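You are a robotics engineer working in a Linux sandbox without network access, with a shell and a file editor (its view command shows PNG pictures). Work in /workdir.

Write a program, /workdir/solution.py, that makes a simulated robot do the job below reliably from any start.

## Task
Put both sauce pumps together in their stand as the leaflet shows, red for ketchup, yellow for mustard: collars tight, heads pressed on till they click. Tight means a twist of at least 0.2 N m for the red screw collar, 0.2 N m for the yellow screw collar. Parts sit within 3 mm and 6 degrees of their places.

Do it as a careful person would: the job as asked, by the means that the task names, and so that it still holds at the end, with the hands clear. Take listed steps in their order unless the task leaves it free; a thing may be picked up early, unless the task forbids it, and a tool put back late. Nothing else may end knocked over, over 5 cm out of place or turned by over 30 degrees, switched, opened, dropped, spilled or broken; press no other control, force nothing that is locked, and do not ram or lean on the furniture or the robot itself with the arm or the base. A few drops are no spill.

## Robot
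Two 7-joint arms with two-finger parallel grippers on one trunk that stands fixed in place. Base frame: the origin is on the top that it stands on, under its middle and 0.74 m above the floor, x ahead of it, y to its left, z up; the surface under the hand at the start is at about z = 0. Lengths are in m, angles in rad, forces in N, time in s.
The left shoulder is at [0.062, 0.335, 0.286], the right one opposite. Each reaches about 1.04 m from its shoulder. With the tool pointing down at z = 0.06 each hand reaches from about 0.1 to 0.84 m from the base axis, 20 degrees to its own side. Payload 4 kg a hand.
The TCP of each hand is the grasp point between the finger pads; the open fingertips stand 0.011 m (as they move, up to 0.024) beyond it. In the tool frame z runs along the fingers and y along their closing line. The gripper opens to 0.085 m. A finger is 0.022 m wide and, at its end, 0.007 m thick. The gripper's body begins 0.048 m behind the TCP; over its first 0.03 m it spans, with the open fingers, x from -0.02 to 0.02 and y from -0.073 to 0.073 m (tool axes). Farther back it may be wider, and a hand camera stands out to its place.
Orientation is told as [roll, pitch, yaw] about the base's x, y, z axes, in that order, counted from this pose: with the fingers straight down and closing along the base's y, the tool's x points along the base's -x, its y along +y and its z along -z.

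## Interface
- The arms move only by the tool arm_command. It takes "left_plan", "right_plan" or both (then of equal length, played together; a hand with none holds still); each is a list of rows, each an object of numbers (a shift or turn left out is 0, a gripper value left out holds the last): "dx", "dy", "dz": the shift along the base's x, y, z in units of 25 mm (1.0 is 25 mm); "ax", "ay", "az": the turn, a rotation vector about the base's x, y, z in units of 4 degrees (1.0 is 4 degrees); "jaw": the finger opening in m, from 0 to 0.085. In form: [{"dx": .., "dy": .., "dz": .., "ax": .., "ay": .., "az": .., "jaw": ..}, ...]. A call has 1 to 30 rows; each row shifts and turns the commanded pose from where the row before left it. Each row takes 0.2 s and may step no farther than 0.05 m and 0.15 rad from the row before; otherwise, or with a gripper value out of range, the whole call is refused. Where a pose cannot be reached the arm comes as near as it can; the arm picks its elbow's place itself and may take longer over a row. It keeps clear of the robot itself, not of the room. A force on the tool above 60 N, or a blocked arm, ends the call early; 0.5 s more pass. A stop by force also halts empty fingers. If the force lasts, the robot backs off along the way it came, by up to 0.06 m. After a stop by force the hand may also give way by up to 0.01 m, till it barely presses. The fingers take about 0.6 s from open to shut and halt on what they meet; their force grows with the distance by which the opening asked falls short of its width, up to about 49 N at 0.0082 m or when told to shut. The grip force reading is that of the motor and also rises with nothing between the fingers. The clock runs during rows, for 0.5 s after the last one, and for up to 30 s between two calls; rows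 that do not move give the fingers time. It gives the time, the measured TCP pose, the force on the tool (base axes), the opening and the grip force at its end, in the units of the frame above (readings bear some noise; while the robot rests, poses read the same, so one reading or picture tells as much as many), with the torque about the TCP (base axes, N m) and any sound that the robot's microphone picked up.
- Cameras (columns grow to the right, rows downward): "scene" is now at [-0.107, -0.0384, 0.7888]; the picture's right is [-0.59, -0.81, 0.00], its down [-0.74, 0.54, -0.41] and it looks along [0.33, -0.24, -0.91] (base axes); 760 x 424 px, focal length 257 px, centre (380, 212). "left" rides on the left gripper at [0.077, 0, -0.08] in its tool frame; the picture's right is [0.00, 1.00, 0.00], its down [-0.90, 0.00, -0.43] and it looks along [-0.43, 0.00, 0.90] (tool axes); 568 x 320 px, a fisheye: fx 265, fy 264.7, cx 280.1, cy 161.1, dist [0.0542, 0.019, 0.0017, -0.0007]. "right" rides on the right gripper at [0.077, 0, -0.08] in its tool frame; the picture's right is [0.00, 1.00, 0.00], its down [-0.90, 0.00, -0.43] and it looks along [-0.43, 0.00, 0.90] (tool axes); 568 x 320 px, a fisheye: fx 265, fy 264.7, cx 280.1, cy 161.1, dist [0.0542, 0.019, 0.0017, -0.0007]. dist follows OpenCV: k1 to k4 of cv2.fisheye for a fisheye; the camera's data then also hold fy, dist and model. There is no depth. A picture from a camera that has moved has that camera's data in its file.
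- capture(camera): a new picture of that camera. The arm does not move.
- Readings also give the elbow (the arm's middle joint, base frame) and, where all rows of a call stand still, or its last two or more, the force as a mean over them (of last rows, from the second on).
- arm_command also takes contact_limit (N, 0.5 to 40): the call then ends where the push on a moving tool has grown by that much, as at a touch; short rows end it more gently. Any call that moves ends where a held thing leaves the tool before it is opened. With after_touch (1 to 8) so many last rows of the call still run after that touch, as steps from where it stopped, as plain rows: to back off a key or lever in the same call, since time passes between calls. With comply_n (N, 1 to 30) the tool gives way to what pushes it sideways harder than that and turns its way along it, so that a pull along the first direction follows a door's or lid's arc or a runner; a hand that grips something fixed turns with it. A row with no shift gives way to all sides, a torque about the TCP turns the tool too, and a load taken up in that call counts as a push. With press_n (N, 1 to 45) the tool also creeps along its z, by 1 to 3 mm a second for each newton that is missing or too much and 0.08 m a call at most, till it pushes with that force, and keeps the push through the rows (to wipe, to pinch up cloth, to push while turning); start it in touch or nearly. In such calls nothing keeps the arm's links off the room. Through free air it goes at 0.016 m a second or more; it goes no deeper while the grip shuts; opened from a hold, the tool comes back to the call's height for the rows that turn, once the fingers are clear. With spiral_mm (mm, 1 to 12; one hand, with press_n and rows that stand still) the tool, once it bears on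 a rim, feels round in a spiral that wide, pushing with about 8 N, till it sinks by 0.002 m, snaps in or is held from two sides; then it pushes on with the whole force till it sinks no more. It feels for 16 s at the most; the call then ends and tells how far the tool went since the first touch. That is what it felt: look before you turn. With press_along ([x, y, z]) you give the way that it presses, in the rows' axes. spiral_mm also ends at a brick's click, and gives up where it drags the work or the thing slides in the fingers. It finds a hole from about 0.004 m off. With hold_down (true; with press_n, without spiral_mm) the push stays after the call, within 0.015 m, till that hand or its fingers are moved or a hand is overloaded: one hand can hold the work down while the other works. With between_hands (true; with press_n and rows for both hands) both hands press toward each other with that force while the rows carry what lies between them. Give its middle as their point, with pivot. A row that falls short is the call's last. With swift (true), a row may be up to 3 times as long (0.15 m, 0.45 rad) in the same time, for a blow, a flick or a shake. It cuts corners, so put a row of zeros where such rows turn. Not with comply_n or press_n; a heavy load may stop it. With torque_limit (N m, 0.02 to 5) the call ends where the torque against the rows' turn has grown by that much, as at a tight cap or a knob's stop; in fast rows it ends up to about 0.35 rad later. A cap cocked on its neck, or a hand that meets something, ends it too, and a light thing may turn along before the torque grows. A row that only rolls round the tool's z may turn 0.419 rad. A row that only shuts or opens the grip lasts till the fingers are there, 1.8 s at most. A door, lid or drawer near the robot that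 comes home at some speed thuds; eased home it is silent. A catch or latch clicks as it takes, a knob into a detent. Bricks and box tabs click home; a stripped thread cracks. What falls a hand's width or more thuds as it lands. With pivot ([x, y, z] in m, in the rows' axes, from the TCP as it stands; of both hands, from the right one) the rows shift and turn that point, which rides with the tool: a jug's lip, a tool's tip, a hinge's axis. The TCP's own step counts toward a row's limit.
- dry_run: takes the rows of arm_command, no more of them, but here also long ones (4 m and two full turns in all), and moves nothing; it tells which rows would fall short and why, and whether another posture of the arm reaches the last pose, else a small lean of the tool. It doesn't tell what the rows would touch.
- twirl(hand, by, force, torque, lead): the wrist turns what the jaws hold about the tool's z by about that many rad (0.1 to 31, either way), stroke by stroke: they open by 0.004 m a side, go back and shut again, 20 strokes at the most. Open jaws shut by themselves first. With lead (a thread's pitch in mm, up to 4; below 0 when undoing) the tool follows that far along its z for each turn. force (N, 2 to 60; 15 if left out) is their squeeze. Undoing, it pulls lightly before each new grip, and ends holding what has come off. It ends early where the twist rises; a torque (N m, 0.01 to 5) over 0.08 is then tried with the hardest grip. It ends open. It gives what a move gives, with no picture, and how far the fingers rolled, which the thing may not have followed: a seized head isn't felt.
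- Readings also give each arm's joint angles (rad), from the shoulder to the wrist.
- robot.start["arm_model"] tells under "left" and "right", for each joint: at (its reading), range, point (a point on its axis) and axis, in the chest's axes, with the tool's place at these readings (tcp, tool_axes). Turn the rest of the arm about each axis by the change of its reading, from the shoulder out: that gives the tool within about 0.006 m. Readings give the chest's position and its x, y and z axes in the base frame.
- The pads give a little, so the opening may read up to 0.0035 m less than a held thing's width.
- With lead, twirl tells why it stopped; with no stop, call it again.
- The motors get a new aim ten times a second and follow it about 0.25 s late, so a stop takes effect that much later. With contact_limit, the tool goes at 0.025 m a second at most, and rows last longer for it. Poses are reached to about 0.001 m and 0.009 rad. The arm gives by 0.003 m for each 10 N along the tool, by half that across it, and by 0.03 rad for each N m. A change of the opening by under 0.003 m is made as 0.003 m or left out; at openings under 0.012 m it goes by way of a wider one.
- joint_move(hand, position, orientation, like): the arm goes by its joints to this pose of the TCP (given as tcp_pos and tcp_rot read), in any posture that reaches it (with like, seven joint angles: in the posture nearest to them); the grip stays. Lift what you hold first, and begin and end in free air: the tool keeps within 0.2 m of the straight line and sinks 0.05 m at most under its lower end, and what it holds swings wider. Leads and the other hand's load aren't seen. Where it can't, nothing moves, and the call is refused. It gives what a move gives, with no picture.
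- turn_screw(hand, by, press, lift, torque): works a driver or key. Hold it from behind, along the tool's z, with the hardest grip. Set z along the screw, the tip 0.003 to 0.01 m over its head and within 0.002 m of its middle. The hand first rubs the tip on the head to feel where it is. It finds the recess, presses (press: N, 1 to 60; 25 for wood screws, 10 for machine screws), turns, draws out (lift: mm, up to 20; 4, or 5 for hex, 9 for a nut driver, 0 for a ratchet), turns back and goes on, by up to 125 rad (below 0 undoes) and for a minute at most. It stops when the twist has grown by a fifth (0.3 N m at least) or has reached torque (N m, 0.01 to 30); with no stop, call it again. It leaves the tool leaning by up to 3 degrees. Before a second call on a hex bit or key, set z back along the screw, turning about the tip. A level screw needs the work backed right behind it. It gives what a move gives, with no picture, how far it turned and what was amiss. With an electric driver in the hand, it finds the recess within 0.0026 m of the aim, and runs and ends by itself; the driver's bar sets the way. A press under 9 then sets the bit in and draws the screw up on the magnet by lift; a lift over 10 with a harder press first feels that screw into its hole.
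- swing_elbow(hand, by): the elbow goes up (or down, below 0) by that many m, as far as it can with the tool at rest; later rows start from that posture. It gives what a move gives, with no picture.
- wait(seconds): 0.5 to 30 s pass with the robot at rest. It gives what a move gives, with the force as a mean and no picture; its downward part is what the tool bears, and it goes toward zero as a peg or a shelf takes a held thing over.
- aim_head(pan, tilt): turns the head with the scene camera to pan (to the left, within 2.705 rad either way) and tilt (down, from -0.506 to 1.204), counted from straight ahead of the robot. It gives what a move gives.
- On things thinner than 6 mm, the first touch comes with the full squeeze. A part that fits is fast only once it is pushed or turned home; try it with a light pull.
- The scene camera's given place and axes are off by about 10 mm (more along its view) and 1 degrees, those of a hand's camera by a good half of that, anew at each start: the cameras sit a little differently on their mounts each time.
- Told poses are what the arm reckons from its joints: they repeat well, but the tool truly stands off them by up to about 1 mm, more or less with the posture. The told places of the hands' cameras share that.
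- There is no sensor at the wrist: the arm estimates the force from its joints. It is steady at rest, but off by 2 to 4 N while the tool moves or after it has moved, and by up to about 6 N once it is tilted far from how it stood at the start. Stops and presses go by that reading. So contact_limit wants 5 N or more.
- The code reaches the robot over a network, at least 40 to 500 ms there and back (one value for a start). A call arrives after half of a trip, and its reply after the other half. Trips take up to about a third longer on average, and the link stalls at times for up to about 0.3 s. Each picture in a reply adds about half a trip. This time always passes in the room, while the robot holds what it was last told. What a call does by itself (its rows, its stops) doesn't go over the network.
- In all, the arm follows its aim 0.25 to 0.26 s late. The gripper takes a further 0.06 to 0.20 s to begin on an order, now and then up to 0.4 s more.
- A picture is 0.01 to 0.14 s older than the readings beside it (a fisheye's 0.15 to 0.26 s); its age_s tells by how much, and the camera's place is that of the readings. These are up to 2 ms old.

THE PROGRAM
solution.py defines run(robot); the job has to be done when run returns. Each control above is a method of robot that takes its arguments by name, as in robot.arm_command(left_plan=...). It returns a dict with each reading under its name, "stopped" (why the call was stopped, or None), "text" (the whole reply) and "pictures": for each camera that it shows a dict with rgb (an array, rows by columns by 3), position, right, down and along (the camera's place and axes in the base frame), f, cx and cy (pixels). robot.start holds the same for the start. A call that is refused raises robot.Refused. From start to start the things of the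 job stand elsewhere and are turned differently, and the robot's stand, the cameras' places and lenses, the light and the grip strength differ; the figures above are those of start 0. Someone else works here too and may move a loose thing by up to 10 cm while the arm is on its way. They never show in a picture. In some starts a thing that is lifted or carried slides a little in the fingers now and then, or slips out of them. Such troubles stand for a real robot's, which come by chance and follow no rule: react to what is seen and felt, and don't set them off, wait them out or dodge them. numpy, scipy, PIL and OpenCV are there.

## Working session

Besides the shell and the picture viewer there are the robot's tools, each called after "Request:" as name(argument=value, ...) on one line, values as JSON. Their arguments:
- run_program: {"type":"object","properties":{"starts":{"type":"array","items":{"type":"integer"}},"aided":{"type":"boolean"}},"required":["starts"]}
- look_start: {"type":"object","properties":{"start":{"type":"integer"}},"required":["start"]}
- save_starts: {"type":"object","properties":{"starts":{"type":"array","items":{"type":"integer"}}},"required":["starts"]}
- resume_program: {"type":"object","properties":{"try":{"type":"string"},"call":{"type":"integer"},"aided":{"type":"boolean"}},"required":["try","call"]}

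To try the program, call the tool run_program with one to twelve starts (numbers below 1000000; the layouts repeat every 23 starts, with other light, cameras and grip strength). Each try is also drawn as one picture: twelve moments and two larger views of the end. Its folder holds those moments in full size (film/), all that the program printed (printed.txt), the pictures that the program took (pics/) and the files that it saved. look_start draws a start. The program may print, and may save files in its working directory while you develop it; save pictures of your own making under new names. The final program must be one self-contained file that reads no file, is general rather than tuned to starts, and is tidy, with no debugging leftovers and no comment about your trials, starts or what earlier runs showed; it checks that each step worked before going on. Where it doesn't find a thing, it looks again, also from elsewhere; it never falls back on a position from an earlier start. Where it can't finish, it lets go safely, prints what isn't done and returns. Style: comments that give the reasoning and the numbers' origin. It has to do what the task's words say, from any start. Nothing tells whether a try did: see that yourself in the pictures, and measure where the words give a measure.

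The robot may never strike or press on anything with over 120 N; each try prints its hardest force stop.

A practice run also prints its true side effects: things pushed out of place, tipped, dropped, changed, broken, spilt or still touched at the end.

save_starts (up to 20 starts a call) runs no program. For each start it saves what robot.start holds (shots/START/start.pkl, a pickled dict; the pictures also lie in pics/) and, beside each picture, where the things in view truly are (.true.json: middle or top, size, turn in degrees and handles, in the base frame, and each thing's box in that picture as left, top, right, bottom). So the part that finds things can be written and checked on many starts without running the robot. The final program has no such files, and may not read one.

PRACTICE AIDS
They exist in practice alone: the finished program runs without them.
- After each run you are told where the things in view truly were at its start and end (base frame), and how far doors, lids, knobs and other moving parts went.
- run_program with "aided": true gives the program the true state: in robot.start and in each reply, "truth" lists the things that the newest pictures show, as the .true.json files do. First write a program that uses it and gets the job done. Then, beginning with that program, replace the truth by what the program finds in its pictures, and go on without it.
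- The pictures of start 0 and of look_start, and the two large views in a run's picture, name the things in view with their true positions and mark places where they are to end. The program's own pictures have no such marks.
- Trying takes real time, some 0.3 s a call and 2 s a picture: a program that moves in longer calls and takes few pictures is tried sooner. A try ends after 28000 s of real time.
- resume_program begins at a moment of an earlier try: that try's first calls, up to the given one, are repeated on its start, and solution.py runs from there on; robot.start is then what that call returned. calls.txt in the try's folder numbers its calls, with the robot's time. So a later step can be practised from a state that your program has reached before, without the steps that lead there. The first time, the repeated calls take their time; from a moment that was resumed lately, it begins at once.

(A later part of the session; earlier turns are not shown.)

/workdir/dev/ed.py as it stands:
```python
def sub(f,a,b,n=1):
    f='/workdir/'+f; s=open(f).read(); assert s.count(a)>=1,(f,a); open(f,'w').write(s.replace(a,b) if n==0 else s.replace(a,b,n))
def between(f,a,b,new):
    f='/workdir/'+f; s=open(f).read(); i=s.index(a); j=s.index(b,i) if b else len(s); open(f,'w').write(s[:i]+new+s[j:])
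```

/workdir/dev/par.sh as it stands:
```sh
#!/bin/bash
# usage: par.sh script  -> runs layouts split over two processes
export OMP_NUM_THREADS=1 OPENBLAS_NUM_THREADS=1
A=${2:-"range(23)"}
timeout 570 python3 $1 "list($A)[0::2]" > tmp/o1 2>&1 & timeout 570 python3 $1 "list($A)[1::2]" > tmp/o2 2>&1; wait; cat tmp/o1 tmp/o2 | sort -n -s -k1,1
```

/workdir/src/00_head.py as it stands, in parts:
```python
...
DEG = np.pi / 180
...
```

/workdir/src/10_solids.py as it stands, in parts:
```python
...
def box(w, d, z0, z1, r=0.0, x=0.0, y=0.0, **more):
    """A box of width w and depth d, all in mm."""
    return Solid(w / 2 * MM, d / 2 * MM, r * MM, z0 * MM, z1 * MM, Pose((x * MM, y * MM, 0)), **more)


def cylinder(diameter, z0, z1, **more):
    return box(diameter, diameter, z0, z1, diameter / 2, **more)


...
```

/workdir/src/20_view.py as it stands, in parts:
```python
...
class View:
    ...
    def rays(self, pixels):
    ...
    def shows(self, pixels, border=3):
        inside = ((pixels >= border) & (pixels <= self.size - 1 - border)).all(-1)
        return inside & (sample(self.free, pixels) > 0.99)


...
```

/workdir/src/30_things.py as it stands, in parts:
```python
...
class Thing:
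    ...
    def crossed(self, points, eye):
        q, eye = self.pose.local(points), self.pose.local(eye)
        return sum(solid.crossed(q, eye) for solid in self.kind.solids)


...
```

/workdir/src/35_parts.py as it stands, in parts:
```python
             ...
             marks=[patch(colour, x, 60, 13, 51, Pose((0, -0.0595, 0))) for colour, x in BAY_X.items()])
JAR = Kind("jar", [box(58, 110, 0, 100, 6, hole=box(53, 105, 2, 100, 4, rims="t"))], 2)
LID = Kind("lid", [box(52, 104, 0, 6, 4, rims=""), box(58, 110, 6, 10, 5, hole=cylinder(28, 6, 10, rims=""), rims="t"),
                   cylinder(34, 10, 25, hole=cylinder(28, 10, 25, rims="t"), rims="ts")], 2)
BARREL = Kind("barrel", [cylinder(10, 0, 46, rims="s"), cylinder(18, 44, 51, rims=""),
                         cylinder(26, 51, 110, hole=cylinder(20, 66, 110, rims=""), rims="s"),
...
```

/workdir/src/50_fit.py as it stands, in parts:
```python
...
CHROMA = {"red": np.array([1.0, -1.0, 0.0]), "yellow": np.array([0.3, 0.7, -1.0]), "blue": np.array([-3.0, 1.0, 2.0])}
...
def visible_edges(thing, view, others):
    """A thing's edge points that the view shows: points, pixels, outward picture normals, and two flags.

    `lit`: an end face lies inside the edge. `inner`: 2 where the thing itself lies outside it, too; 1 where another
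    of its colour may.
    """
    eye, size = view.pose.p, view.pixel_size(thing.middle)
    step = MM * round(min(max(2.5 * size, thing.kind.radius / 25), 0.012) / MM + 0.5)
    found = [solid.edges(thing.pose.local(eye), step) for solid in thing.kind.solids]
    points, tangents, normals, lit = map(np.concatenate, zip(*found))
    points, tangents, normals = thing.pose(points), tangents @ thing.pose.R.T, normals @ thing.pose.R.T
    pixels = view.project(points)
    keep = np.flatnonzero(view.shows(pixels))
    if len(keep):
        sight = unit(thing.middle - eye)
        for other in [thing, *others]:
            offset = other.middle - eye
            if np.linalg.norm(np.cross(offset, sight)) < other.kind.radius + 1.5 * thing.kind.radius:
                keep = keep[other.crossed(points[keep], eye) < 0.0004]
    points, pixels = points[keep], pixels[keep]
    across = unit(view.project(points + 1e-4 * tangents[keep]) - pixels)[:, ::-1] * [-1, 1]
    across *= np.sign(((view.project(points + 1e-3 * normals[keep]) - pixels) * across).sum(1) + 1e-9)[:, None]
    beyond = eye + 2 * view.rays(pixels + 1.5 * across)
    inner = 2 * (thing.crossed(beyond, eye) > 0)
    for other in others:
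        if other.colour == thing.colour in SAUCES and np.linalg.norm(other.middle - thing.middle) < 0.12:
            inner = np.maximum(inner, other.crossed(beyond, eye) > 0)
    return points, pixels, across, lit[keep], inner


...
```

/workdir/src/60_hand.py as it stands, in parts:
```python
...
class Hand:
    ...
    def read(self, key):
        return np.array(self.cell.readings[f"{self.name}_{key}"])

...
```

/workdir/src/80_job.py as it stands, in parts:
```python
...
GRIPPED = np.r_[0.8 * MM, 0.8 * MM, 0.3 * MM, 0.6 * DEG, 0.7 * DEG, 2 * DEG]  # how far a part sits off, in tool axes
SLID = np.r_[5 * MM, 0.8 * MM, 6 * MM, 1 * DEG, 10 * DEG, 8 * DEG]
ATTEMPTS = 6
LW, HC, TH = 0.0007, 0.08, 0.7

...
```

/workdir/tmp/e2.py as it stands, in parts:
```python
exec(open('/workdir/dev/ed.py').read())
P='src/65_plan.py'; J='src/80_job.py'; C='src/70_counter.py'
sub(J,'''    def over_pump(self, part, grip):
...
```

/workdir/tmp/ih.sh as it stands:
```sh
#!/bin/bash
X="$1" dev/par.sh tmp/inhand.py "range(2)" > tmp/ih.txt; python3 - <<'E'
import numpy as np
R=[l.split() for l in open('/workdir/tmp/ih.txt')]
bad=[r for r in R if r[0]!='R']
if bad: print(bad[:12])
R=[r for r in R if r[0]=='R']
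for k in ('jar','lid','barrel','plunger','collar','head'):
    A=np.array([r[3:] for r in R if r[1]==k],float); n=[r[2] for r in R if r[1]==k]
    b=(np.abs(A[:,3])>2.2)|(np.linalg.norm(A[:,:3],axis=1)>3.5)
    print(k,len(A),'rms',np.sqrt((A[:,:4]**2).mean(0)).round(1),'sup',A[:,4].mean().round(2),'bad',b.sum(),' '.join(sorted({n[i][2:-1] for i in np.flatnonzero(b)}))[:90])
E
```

View /workdir/tmp/a.png

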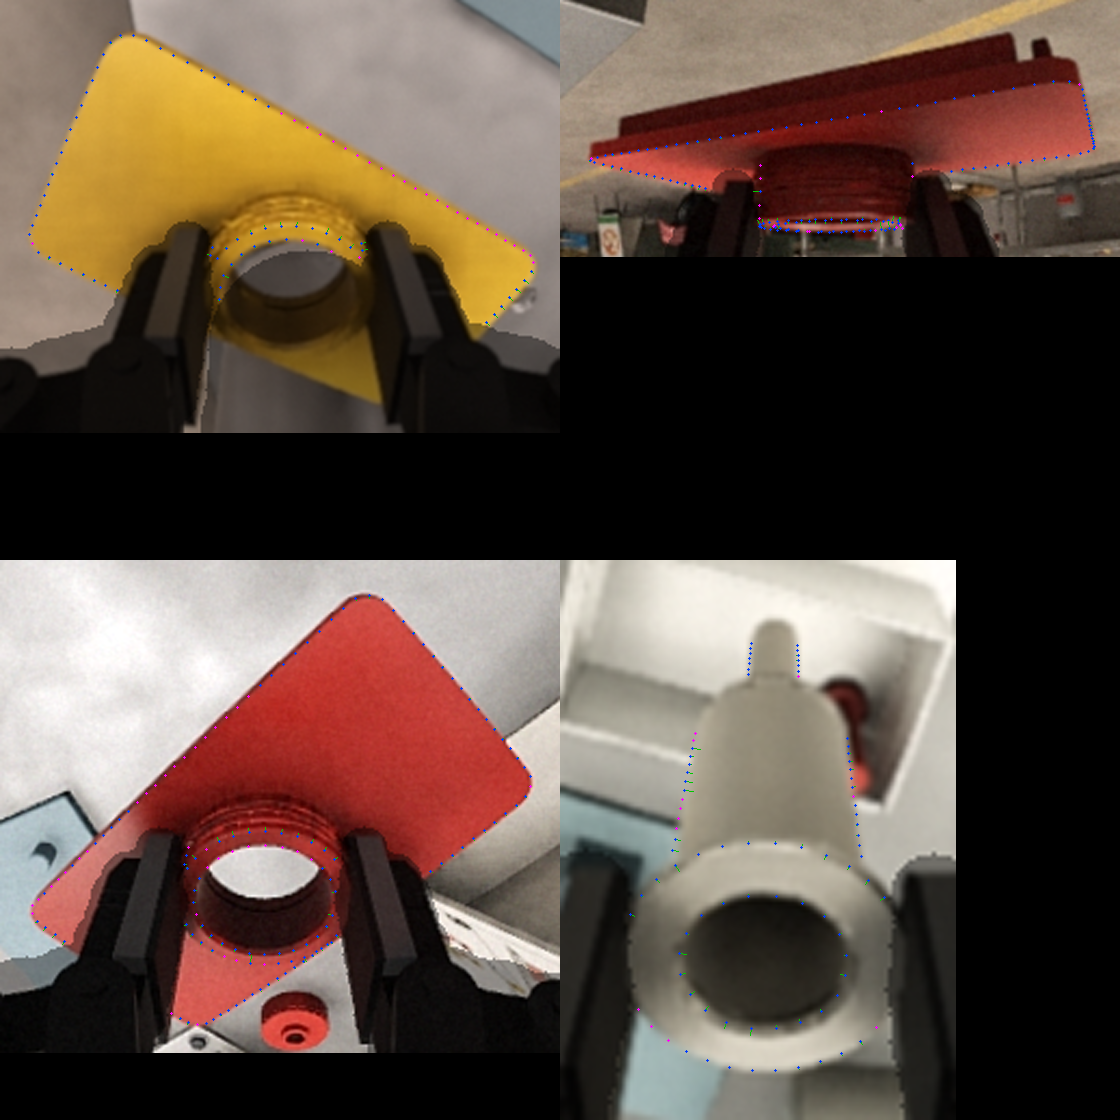

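```bash
cd /workdir && cat > tmp/e3.py <<'EOF'
exec(open('/workdir/dev/ed.py').read())
J='src/80_job.py'
sub('src/50_fit.py','''    return points, pixels, across, lit[keep], inner
''','''    # An inner edge that runs close beside a coloured outline is lost in it.
    clear = (inner < 2) | (thing.colour not in CHROMA) | (thing.crossed(eye + 2 * view.rays(pixels + 3.5 * across), eye) > 0)
    return points[clear], pixels[clear], across[clear], lit[keep][clear], inner[clear]
''')
sub('src/35_parts.py','''[box(52, 104, 0, 6, 4, rims=""), box(58, 110, 6, 10, 5, hole=cylinder(28, 6, 10, rims=""), rims="t"),''','''[box(52, 104, 0, 6, 4, rims="b"), box(58, 110, 6, 10, 5, hole=cylinder(28, 6, 10, rims=""), rims="tb"),''')
sub('src/35_parts.py','hole=box(53, 105, 2, 100, 4, rims="t")','hole=box(53, 105, 2, 100, 4, rims="tb")')
sub('src/35_parts.py','cylinder(10, 0, 46, rims="s")','cylinder(10, 0, 46, rims="bs")')
sub(J,'1 * DEG, 10 * DEG, 8 * DEG]','1 * DEG, 4 * DEG, 8 * DEG]')
sub(J,'LW, HC, TH = 0.0007, 0.08, 0.7','LW, HC, TH = 0.0015, 0.1, 0.8')
EOF
python3 tmp/e3.py; for x in "pass" "HC=.15" "LID.solids[0].rims='';HC=.15"; do echo $x; tmp/ih.sh "$x"; done
```

```text
pass
jar 132 rms [1.3 0.7 0.6 0.8] sup 0.75 bad 3 8/114/v05 8/92/v03 8/93/v03
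lid 115 rms [0.7 0.7 0.6 0.8] sup 0.83 bad 4 7/76/v06 7/76/v07 8/108/v04
barrel 106 rms [0.7 0.7 0.6 0.5] sup 0.76 bad 1 8/93/v03
plunger 93 rms [0.9 0.7 1.2 1.5] sup 0.76 bad 4 8/102/v03 8/108/v10
collar 83 rms [0.8 0.7 0.4 0.4] sup 0.75 bad 0 
head 78 rms [0.9 0.9 1.4 1. ] sup 0.78 bad 3 8/107/v18
HC=.15
jar 132 rms [1.3 0.7 0.7 1.1] sup 0.75 bad 6 8/104/v03 8/114/v05 8/92/v03 8/93/v03
lid 115 rms [0.8 0.7 0.6 0.8] sup 0.83 bad 4 7/76/v06 7/76/v07 8/108/v04
barrel 106 rms [0.7 0.7 0.6 0.5] sup 0.76 bad 1 8/93/v03
plunger 93 rms [0.8 0.7 1.1 1.5] sup 0.75 bad 3 8/102/v03
collar 83 rms [0.8 0.7 0.4 0.4] sup 0.75 bad 0 
head 78 rms [0.7 0.9 0.4 0.5] sup 0.77 bad 0 
LID.solids[0].rims='';HC=.15
jar 132 rms [1.3 0.7 0.7 1.1] sup 0.75 bad 6 8/104/v03 8/114/v05 8/92/v03 8/93/v03
lid 115 rms [0.7 0.8 0.6 0.8] sup 0.83 bad 4 7/76/v06 7/76/v07 8/108/v04
barrel 106 rms [0.7 0.7 0.6 0.5] sup 0.76 bad 1 8/93/v03
plunger 93 rms [0.8 0.7 1.1 1.5] sup 0.75 bad 3 8/102/v03
collar 83 rms [0.8 0.7 0.4 0.4] sup 0.75 bad 0 
head 78 rms [0.7 0.9 0.4 0.5] sup 0.77 bad 0 
```

```bash
cd /workdir && cat > tmp/e3.py <<'EOF'
exec(open('/workdir/dev/ed.py').read())
J='src/80_job.py'
sub('src/50_fit.py','''    keep = np.flatnonzero(view.shows(pixels))
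''','''    keep = np.unique((pixels / 2).round() @ [1, 1e4], return_index=True)[1]  # an edge seen end-on counts for little
    keep = keep[view.shows(pixels[keep])]
''')
sub(J,'LW, HC, TH = 0.0015, 0.1, 0.8','LW, HC, TH = 0.0015, 0.12, 0.8')
EOF
python3 tmp/e3.py; tmp/ih.sh "pass"; grep -E "7/76/v0(6|7)|8/108/v04|8/102/v03[0-4]|114/v05|93/v03" tmp/ih.txt
```

```text
jar 132 rms [1.3 0.7 0.7 1.1] sup 0.76 bad 6 8/104/v03 8/114/v05 8/92/v03 8/93/v03
lid 115 rms [0.8 0.7 0.7 0.9] sup 0.82 bad 4 7/76/v06 7/76/v07 8/108/v04
barrel 106 rms [0.7 0.7 0.6 0.5] sup 0.76 bad 1 8/93/v03
plunger 93 rms [0.6 0.6 0.6 0.5] sup 0.74 bad 0 
collar 83 rms [0.8 0.7 0.4 0.4] sup 0.75 bad 0 
head 78 rms [0.7 0.8 0.4 0.5] sup 0.77 bad 0 
R lid 017/76/v061 -0.1 0.1 -0.3 0.4 0.79
R lid 017/76/v062 -0.1 -0.3 0.1 0.4 0.75
R lid 017/76/v063 -0.3 0.0 0.0 -0.2 0.79
R barrel 017/76/v077 -0.8 0.2 0.9 -0.3 0.74
R barrel 017/76/v078 -0.5 -0.1 1.0 -0.1 0.81
R barrel 017/76/v079 0.4 0.7 0.4 -0.1 0.86
R jar 018/93/v034 0.3 0.7 -0.1 0.3 0.71
R jar 018/93/v035 -1.0 0.5 -0.0 0.8 0.8
R jar 018/93/v036 -1.5 0.2 0.1 1.1 0.78
R jar 018/93/v037 -7.1 0.8 0.6 -3.4 0.54
R lid 017/76/v069 -0.0 1.9 1.7 4.4 0.8
R lid 017/76/v070 -0.1 1.0 1.6 -3.1 0.83
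R lid 017/76/v071 0.6 0.5 2.1 -3.3 0.84
R plunger 018/102/v033 -0.7 -0.5 -0.8 0.2 0.71
R plunger 018/102/v034 0.0 -0.6 -0.7 0.4 0.72
R lid 018/108/v044 -0.3 0.1 -0.2 0.3 0.81
R lid 018/108/v045 3.2 0.3 -0.7 -2.4 0.57
R lid 018/108/v046 2.1 0.4 -0.8 1.9 0.62
R jar 018/114/v054 -3.8 -0.8 -1.3 5.2 0.74
R jar 018/114/v055 -3.1 0.2 -1.3 -4.4 0.67
R jar 018/114/v056 -3.8 0.1 -0.8 5.7 0.62
R barrel 018/93/v030 -1.3 -0.8 4.4 -0.8 0.61
```

```bash
cd /workdir && wc -l src/*.py && cat src/80_job.py
```

```text
   105 src/00_head.py
   136 src/10_solids.py
    98 src/20_view.py
    79 src/30_things.py
    46 src/35_parts.py
   144 src/40_arm.py
   155 src/50_fit.py
   229 src/55_find.py
   282 src/60_hand.py
   222 src/65_plan.py
   197 src/70_counter.py
   462 src/80_job.py
  2155 total


# ---------------------------------------------------------------- the job

# The leaflet's steps, in its order: each part with its host, the height of the host's mouth, and what else a Place
# takes. The pushes stay well under the 40 N that the fingers hold along their pads.
STEPS = {JAR: (STAND, 60.3, dict(depth=54.3, lean=45)),
         LID: (JAR, 100, dict(depth=6, lean=30, push=20)),
         BARREL: (LID, 25, dict(depth=111, drop=20)),
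         BALL: (BARREL, 113, dict(depth=60, drop=68, lean=60)),
         SPRING: (BARREL, 113, dict(depth=58, drop=46)),
         PLUNGER: (BARREL, 113, dict(depth=18, push=22)),
         COLLAR: (PLUNGER, 66, dict(depth=38, skirt=18, lean=30)),
         HEAD: (PLUNGER, 66, dict(depth=12, lean=15, push=27))}
TOUCH = 7  # N: a moving arm's force reading is off by up to 4
RUB = 16  # N: more than a piston or a head rubs with, and too little to tip it in the fingers if it bears on a rim
PITCH = 3  # mm; a collar goes down two turns
TWIST = 0.35  # N m: the 0.2 asked for, and room for the error of a torque that is reckoned from the joints
GRIPPED = np.r_[0.8 * MM, 0.8 * MM, 0.3 * MM, 0.6 * DEG, 0.7 * DEG, 2 * DEG]  # how far a part sits off, in tool axes
SLID = np.r_[5 * MM, 0.8 * MM, 6 * MM, 1 * DEG, 4 * DEG, 8 * DEG]
ATTEMPTS = 6
LW, HC, TH = 0.0015, 0.12, 0.8


def entered(off, place):
    """Whether a part that is so far off its place has at least passed the mouth."""
    return np.hypot(*off.p[:2]) < 0.006 and off.p[2] < place.depth - 0.003 and off.tilt < 12 * DEG


def seated(off):
    """Whether it sits in its place: one that doesn't stands high, aslant or far aside."""
    return np.hypot(*off.p[:2]) < 0.004 and off.p[2] < 0.0025 and off.tilt < 5 * DEG


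class Job:
    def __init__(self, robot):
        self.cell = Cell(robot)
        self.counter = Counter(self.cell)
        self.stand = None
        self.pumps = {sauce: {} for sauce in SAUCES}  # the parts that are in place, by kind
        self.finished = {sauce: [] for sauce in SAUCES}  # the kinds whose steps are done
        self.doubted = {}  # where things were when a picture failed to show them, during this step

    @property
    def built(self):
        return [self.stand, *(part for pump in self.pumps.values() for part in pump.values())]

    @property
    def loose(self):
        return [thing for thing in self.counter.others(*self.built) if thing.kind in STEPS]

    def place_of(self, kind, sauce):
        host, height, fitting = STEPS[kind]
        if kind is JAR:
            return Place(self.stand, (BAY_X[sauce], 0, height), **fitting)
        return Place(self.pumps[sauce][host], (0, 0, height), **fitting, yaw=self.stand.pose.yaw if kind is HEAD else None)

    def places_aside(self, part):
        """Places to put a part down. A barrel would topple and a ball roll, so they go to the boards."""
        if part.kind in (BARREL, BALL):
            spot, depth = (SOCKET, 30) if part.kind is BARREL else (TEE, 0)
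            places = [Place(board, mouth, depth) for board, mouth in on_boards(spot, self.cell.things)]
            return [place for place in places if overlap(part.at(place.pose), self.loose) < -0.003]
        yaws = np.arange(0, 360 / part.kind.symmetry, 45) * DEG if part.kind.symmetry else [0]
        return [Place(Thing(part.kind, Pose.flat(*spot, yaw)), (0, 0, 0), 0)
                for spot in self.counter.free_spots(part, self.stand.pose.p) for yaw in yaws]

    # ---- taking a part

    def watch(self, part, view):
        """Make sure that the part is where it was, and that nothing near it has been moved."""
        near = [thing for thing in self.counter.others(part, *self.built)
                if thing.kind is not LEAFLET and np.linalg.norm(thing.middle - part.middle) < 0.2]
        strays = self.counter.strays(near, view) + ([] if self.counter.review(part, [view]) else [part])
        # What has been looked for and found again in the same place just doesn't show from here.
        strays = [thing for thing in strays
                  if thing not in self.doubted or np.linalg.norm(self.doubted[thing] - thing.middle) > 0.004]
        for thing in strays:
            self.doubted[thing] = thing.middle
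            self.counter.lose(thing)
        if strays:
            raise Trouble(f"the {' and the '.join(map(str, strays))} is not where it was")

    def come_down(self, visit, look):
        """Bring the open fingers round a part. `look` refits the part to a picture, at each of three heights."""
        hand, part = visit.hand, visit.part
        hand.other.park()
        hand.jaw(OPEN)
        hand.travel(visit.posture, visit.top)
        planned, relative = part.at(part.pose), part.pose.inverse() @ visit.tool
        top = visit.top.p[2] - visit.tool.p[2]
        over = part.skin[:, 2].max() + 0.015 - visit.tool.p[2] - (gripper(OPEN) @ np.r_[visit.tool.R[2], -1]).min()

        def tool(rise):
            look(part, hand.look())
            if np.linalg.norm(part.middle - planned.middle) > 0.005 or part.pose.apart(planned.pose)[1] > 8 * DEG:
                raise Trouble(f"the {part} lies otherwise than it seemed from afar")
            return (part.pose @ relative).shifted(rise * EZ)

        if over < top - 0.025:
            hand.glide(tool(over))
        hand.glide(tool(min(over, top)), jaw=visit.opening)
        if not hand.glide(part.pose @ relative, 0.025, contact_limit=8) and hand.pose.apart(part.pose @ relative)[0] > 0.002:
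            raise Trouble(f"the fingers met something on their way to the {part}")
        hand.settle(tool(0))

    def take(self, visit):
        hand, part = visit.hand, visit.part
        part.pose = visit.tool @ visit.grip.tool.inverse()  # of its equivalent poses, the one that the grip means
        self.come_down(visit, self.watch)
        hand.jaw(0)
        self.counter.touched.add(part)
        if abs(hand.gap - visit.grip.width) > 0.003:
            hand.jaw(max(visit.opening, hand.gap + LETTING_GO))
            self.counter.lose(part)
            raise Trouble(f"the fingers did not close on the {part} as they should")
        self.cell.things.remove(part)
        hold = hand.pose.inverse() @ part.pose
        centred = -(hold @ visit.grip.tool).p[1] * EY  # the fingers have pushed it to their middle
        hand.load, hand.hold, hand.width = part, hold.shifted(centred), hand.gap
        hand.glide(hand.aim.shifted(0.02 * EZ), 0.04)
        hand.glide(hand.aim.shifted((visit.top.p[2] - hand.aim.p[2]) * EZ))
        self.review_load(hand, hand.look())

    def review_load(self, hand, view):
        """Fit the part in the fingers; unless it is clearly seen to have slid, it is taken to sit firm."""
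        tool, part = hand.pose, hand.load
        if part.kind in (BALL, SPRING):  # between the pads too little of them shows
            return
        pads, held = tool @ Pose((fingertip(hand.gap) - 0.008) * EZ), tool @ hand.hold

        def fitted(pose, slack, reaches, handicap):
            thing = part.at(pose)
            fit([([thing], slack, pads)], [view], self.cell.things, reaches)
            share, n = support(thing, [view], self.cell.things, LW)
            return share * n / (n + 10) - handicap, thing.pose

        options = [(0.2, held), fitted(held, GRIPPED, (6, 4, 2.5, 1.5, 1.5), 0)]
        if options[-1][0] < TH:
            options += [fitted(held.turned(swing * DEG * tool.R[:, 1], pads.p).shifted(-slide * MM * EZ), SLID,
                               (12, 8, 5, 3, 2, 1.5), HC) for slide in (0, 6) for swing in (0, -8, 8)]
        hand.hold = tool.inverse() @ max(options, key=lambda option: option[0])[1]

    # ---- leaving a part

    def sight(self, host, views, *parts):
        """Copies of a host and of what is built with it, moved as one body to where these pictures show them.

        Working relative to these, the errors of arm and camera drop out. The `parts` may hide some of them.
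        """
        body = [thing for thing in self.built if thing not in parts] if host in self.built else [host]
        copies = {thing: thing.at(thing.pose) for thing in body}
        if host in self.cell.things:
            others = [*parts, *self.counter.others(*parts, *body)]
            fit([(list(copies.values()), spread(1.2, 0.4, 0.1, 0.3))], views, others, (5, 3, 2, 1.5))
        return copies

    def sight_host(self, host, views, *parts):
        """Where the host is in these pictures. It has some play in its own seat, and a plunger may lean."""
        copies = self.sight(host, views, *parts)
        if host in self.cell.things:
            others = [*parts, *(copies.get(thing, thing) for thing in self.counter.others(host, *parts))]
            play = spread(0.6, 0.1, 1 if host.kind is PLUNGER else 0.1, 0.4)
            fit([([copies[host]], play, Pose(copies[host].pose.p))], views, others, (4, 2.5, 1.5, 1.5))
        return copies[host]

    def leave(self, visit):
        """Carry the part to its place, put it in and let go."""
        hand, place, part = visit.hand, visit.place, visit.hand.load
        hand.travel(visit.posture, visit.top)
        seen, mouth = copy.copy(place), max(place.depth, visit.drop)

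        def tool(rise):
            pose = seen.pose_near(visit.tool @ hand.hold, part.kind)
            return pose.shifted(rise * EZ + (rise > 0) * seen.aside) @ hand.hold.inverse()

        for attempt in range(4):
            for rise in (0.025, 0.008)[attempt > 0:]:
                hand.glide(tool(mouth + rise))
                view = hand.look()
                self.review_load(hand, view)
                seen.host = self.sight_host(place.host, [view], part.at(hand.pose @ hand.hold))
            hand.settle(tool(mouth + 0.005))
            # A part that is let fall is let go at the height where the fingers have room, however it sits in them.
            goal = tool(0).shifted((visit.tool.p[2] - tool(0).p[2]) * EZ) if visit.drop else tool(0)
            if self.lower(hand, goal, seen, visit.drop, spiral=4 + 1.5 * attempt):
                break
        else:
            raise Trouble(f"the {part} does not go into its place")
        hand.load, part.pose = None, place.pose_near(hand.pose @ hand.hold, part.kind)
        self.cell.things.append(part)
        hand.jaw(visit.opening)
        self.rise(hand, visit)

    def lower(self, hand, goal, place, drop, spiral):
        """Down to the goal, and slowest at the mouth, since a stop acts 0.25 s late. Returns whether the part is in."""
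        aim = goal.shifted(hand.aim.p - hand.pose.p - (0 if drop else MM) * EZ)
        inside = aim.shifted(max(place.depth - drop - 0.003, 0) * EZ + place.aside)
        if hand.glide(inside, 0.004, contact_limit=TOUCH) and inside.p[2] > aim.p[2]:
            hand.glide(aim, 0.01, contact_limit=TOUCH)

        def caught():
            """A loose part has to be home by now; a push fit only has to be past the mouth."""
            return hand.pose.p[2] - goal.p[2] > (place.depth - 0.0035 if place.push else 0.0025)

        if place.push and caught():
            hand.push(RUB)
        for _ in range(2 if place.depth and hand.load.kind is not BALL else 0):  # a collar meets two rims
            height = hand.pose.p[2]
            if caught():
                hand.push(RUB if place.push else TOUCH + 3, spiral_mm=spiral)
                hand.line_up(goal.p, 0.0012)  # the spiral drags the part aside within its play
            if height - hand.pose.p[2] < 0.002:
                break
        if caught():
            return False
        if place.push:
            hand.push(place.push)
            hand.line_up(goal.p, 0.0012 if hand.load.kind is LID else 0)
        return True

    def rise(self, hand, visit):
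        hand.glide(hand.aim.shifted(0.015 * EZ), 0.03)
        hand.glide(hand.aim.shifted(max(visit.top.p[2] - hand.aim.p[2], 0) * EZ))

    def inspect(self, hand, part, place, count=2):
        """Look at a part from several sides. Returns its pose relative to its place; None if it isn't seen there."""
        hand.jaw(OPEN)
        if part.kind in (BALL, SPRING):  # they show only straight down the bore
            views = self.counter.look_round(hand, place.host.pose(place.mouth), 1, 0.16, (0.1, 3))
        else:
            views = self.counter.look_round(hand, part.pose(part.kind.height * EZ), count, 0.2, (45, 30), [hand.look()])
        copies = self.sight(place.host, views, part)
        error = copies[place.host].pose @ place.host.pose.inverse()
        fitted, others = part.at(error @ part.pose), [copies.get(thing, thing) for thing in self.counter.others(part)]
        play = spread(0.8 if part.kind is PLUNGER else 1.5, 3, 3, 4)  # a piston stays in its bore, however it leans
        fit([([fitted], play, Pose(fitted.pose.p))], views, others, (8, 5, 3, 2, 1.5))
        share, n = support(fitted, views, others)
        return (error @ place.pose).inverse() @ fitted.pose if share >= FOUND or part.kind in (BALL, SPRING) else None

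    # ---- the steps

    def move(self, part, places, depth=0):
        """Bring a part to one of the places, or a step nearer to that. Returns the last visit if it got there."""
        planner = Planner(self.cell, part, self.loose)
        plan = planner.transfer(places) or not depth and planner.transfer(self.places_aside(part))
        if not plan:
            raise Trouble(f"no hand can move the {part}")
        take, leave = plan
        if take.blockers or leave.blockers:
            blocker = (take.blockers + leave.blockers)[0]
            if depth == 2:
                raise Trouble(f"the {part} and the {blocker} are in each other's way")
            self.move(blocker, self.places_aside(blocker), depth + 1)
            return None
        self.take(take)
        far, angle = take.hand.hold.apart(take.grip.tool.inverse())
        if far > 0.004 or angle > 8 * DEG:
            leave = self.way_to_leave(take.hand, [leave.place])
        self.leave(leave)
        return leave if leave.place in places else None

    def way_to_leave(self, hand, places):
        """A visit that suits the way in which the part now sits in the fingers."""
        planner, grip = Planner(self.cell, hand.load, self.loose), Grip(hand.hold.inverse(), hand.gap)
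        visit = planner.best_visit(hand, planner.leavings(grip, places), hand.joints)
        if not visit or visit.blockers:
            raise Trouble(f"the {hand.load} can't be put there as it is held")
        return visit

    def choose(self, kind, sauce):
        """The loose part for a step; of two alike the nearer."""
        for search in (self.counter.search_nearby, self.counter.search_everywhere):
            search()
            parts = [thing for thing in self.loose if thing.kind is kind and (thing.colour == sauce or thing.colour not in SAUCES)]
            if parts:
                return min(parts, key=lambda part: np.linalg.norm(part.middle - self.stand.middle))
        raise Trouble(f"no {kind.name} was found for the {sauce} pump")

    def clear_stand(self):
        """Put aside the parts that lie in the bays, or that the pumps would shut in."""
        pumps = [Thing(PUMP, self.place_of(JAR, sauce).pose) for sauce in SAUCES]
        for part in sorted(self.loose, key=lambda part: -part.kind.height):
            for _ in range(3):
                depth = overlap(part, pumps)
                if part.kind is JAR or depth < -0.045 or depth < -0.002 and Planner(self.cell, part, self.loose, pumps).can_take():
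                    break
                self.move(part, self.places_aside(part), 1)

    def put_in(self, kind, sauce):
        place = self.place_of(kind, sauce)
        for _ in range(5):
            part = self.choose(kind, sauce)
            if visit := self.move(part, [place]):
                break
        else:
            raise Trouble(f"the {part} did not get to its place")
        self.check(visit.hand, part, place)
        self.pumps[sauce][kind] = part

    def check(self, hand, part, place):
        """Make sure that a part is in its place, and note how it sits there. If it isn't, it counts as loose."""
        for count in (2, 4):  # in doubt, look from more sides
            off = self.inspect(hand, part, place, count)
            if part.kind in (BALL, SPRING):
                return
            if off and seated(off):
                break
        if off and part.kind in (PLUNGER, HEAD) and entered(off, place):  # these stay as they are left
            part.pose = place.pose @ off
        elif off and seated(off):  # no other part can lean, or has more than about 1.2 mm of play
            part.pose = place.pose @ Pose(off.p.clip(-0.0012, 0.0012) * [1, 1, 0], turn(off.yaw * EZ))
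        else:
            for pump in self.pumps.values():
                if pump.get(part.kind) is part:
                    del pump[part.kind]
            if off:
                part.pose = place.pose @ off
            else:
                self.counter.lose(part)
            raise Trouble(f"the {part} does not sit in its place")

    def best_hand(self, part, visits):
        """The best of these visits to a part that is in place, by either hand."""
        planner = Planner(self.cell, part, self.loose)
        visits = [planner.best_visit(hand, visits, hand.joints) for hand in self.cell.hands]
        visits = [visit for visit in visits if visit and not visit.blockers]
        if not visits:
            raise Trouble(f"no hand reaches the {part} from above")
        return min(visits, key=lambda visit: visit.cost + visit.seconds + 8 * visit.hand.parked)

    def over_pump(self, part):
        """Bring the open fingers, straight from above, round a part that is in place. Returns the visit."""
        planner, ways = Planner(self.cell, part, self.loose), grips(part.kind)
        ways = [grip for grip in ways if grip.cost < ways[0].cost + 0.5]
        visit = self.best_hand(part, [visit for grip in ways for visit in planner.takings(grip)])
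        visit.part = part.at(part.pose)

        def look(thing, view):
            thing.pose = self.sight_host(part, [view]).pose

        self.come_down(visit, look)
        return visit

    def tighten(self, sauce):
        collar = self.pumps[sauce][COLLAR]
        visit = self.over_pump(collar)
        hand = visit.hand
        reply = self.cell.call("twirl", hand=hand.name, by=20, lead=PITCH, torque=TWIST)
        hand.aim = hand.pose
        self.rise(hand, visit)
        seat = Place(self.pumps[sauce][LID], (0, 0, 25), 12)
        collar.pose = seat.pose
        off = self.inspect(hand, collar, seat)
        if off and not seated(off):
            collar.pose = seat.pose.shifted(off.p[2] * EZ)
        if "torque asked for" not in str(reply["stopped"]) or not off or not seated(off):
            raise Trouble(f"the {collar} is not tight")

    def press(self, head):
        """Push a head down with the shut fingertips, some 6 N at a time, till it snaps."""
        grip = Grip(Pose((0, 0, HEAD.height + 0.009 + fingertip(0)), TOOL_DOWN), 0)
        visits = [Visit(head, grip, head.pose @ turned @ grip.tool, 0, 0) for turned in equivalents(Pose(), COLLAR)]
        visit = self.best_hand(head, visits)
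        hand = visit.hand
        hand.other.park()
        hand.travel(visit.posture, visit.top)
        hand.jaw(0)
        hand.glide(visit.tool, 0.04)
        rest = hand.read("contact_force")[2]
        for _ in range(20):
            hand.rows([{"dz": -0.08}, {}, {}, {}])
            hand.aim = hand.aim.shifted(-0.002 * EZ)
            if "snap" in self.cell.heard or hand.read("contact_force")[2] - rest > 50:  # the robot stops at 60 N
                break
        self.rise(hand, visit)
        return hand

    def click(self, sauce):
        head, place = self.pumps[sauce][HEAD], self.place_of(HEAD, sauce)
        if "snap" not in self.cell.heard:
            self.check(self.press(head), head, place)
        if "snap" not in self.cell.heard or head.pose.p[2] - place.pose.p[2] > 0.003:
            self.cell.heard = ""
            raise Trouble(f"the {head} has not clicked home")

    def straighten(self, part, place):
        """Bring a plunger or a head into line with its pump. It isn't lifted: that would pull the barrel out."""
        for leeway in (1, 1.2, 1.4, 1.5):  # a part is measured to about 1 mm and 1 degree
            off = place.pose_near(part.pose, part.kind).inverse() @ part.pose
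            errors = np.hypot(*off(part.kind.height / 2 * EZ)[:2]), off.p[2], off.tilt, abs(off.yaw)
            if (errors < leeway * np.array([0.002, 0.002, 3.5 * DEG, 3 * DEG])).all():
                return
            visit = self.over_pump(part)
            hand, seen = visit.hand, visit.part.pose
            goal = seen @ off.inverse().shifted(off.p[2] * EZ) @ seen.inverse() @ hand.aim
            hand.jaw(0)
            hand.glide(goal, 0.01, contact_limit=25)
            if off.p[2] > 0.0015:
                hand.push(place.push + 6)
                hand.line_up(goal.p)
            hand.jaw(visit.opening)
            self.rise(hand, visit)
            part.pose = place.pose_near(part.pose, part.kind)
            self.check(hand, part, place)
        raise Trouble(f"the {part} does not stay in line")

    def step(self, kind, sauce):
        if kind is JAR:
            self.counter.search_nearby()
            self.clear_stand()
        if kind not in self.pumps[sauce]:
            self.put_in(kind, sauce)
        if kind is COLLAR:
            self.tighten(sauce)
        if kind is HEAD:
            self.click(sauce)
        if kind in (PLUNGER, HEAD):
            part, place = self.pumps[sauce][kind], self.place_of(kind, sauce)
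            self.straighten(part, place)
            part.pose = place.pose_near(part.pose, kind)

    def withdraw(self):
        """After trouble: the hand goes up, and puts down what it still holds."""
        for hand in self.cell.hands:
            if hand.load and hand.dropped():
                hand.load.pose = hand.pose @ hand.hold
                self.counter.lose(hand.load)
                hand.load = None
            lowest = carried(hand.tool_balls(), hand.pose.p[None], hand.pose.R[None])[0] @ [0, 0, 1, -1]
            hand.aim = hand.pose
            hand.glide(hand.aim.shifted(max(0.21 - lowest.min(), 0) * EZ), 0.06)
            if hand.load:
                self.leave(self.way_to_leave(hand, self.places_aside(hand.load)))

    def run(self):
        self.stand = self.counter.survey()
        for kind, sauce in itertools.product(STEPS, SAUCES):
            self.doubted, self.cell.heard = {}, ""
            for attempt in range(ATTEMPTS if len(self.finished[sauce]) == list(STEPS).index(kind) else 0):
                self.cell.setbacks = attempt
                try:
                    self.withdraw()
                    self.step(kind, sauce)
                    self.finished[sauce].append(kind)
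                    break
                except Trouble as trouble:
                    print(f"{sauce} {kind.name}: {trouble}")


def run(robot):
    job = Job(robot)
    try:
        job.run()
        job.withdraw()
        for hand in job.cell.hands:
            hand.park()
    except Trouble as trouble:
        print(trouble)
    for sauce, finished in job.finished.items():
        missing = [kind.name for kind in STEPS if kind not in finished]
        print(f"{sauce} pump: " + (f"not done: {', '.join(missing)}" if missing else "done"))
```

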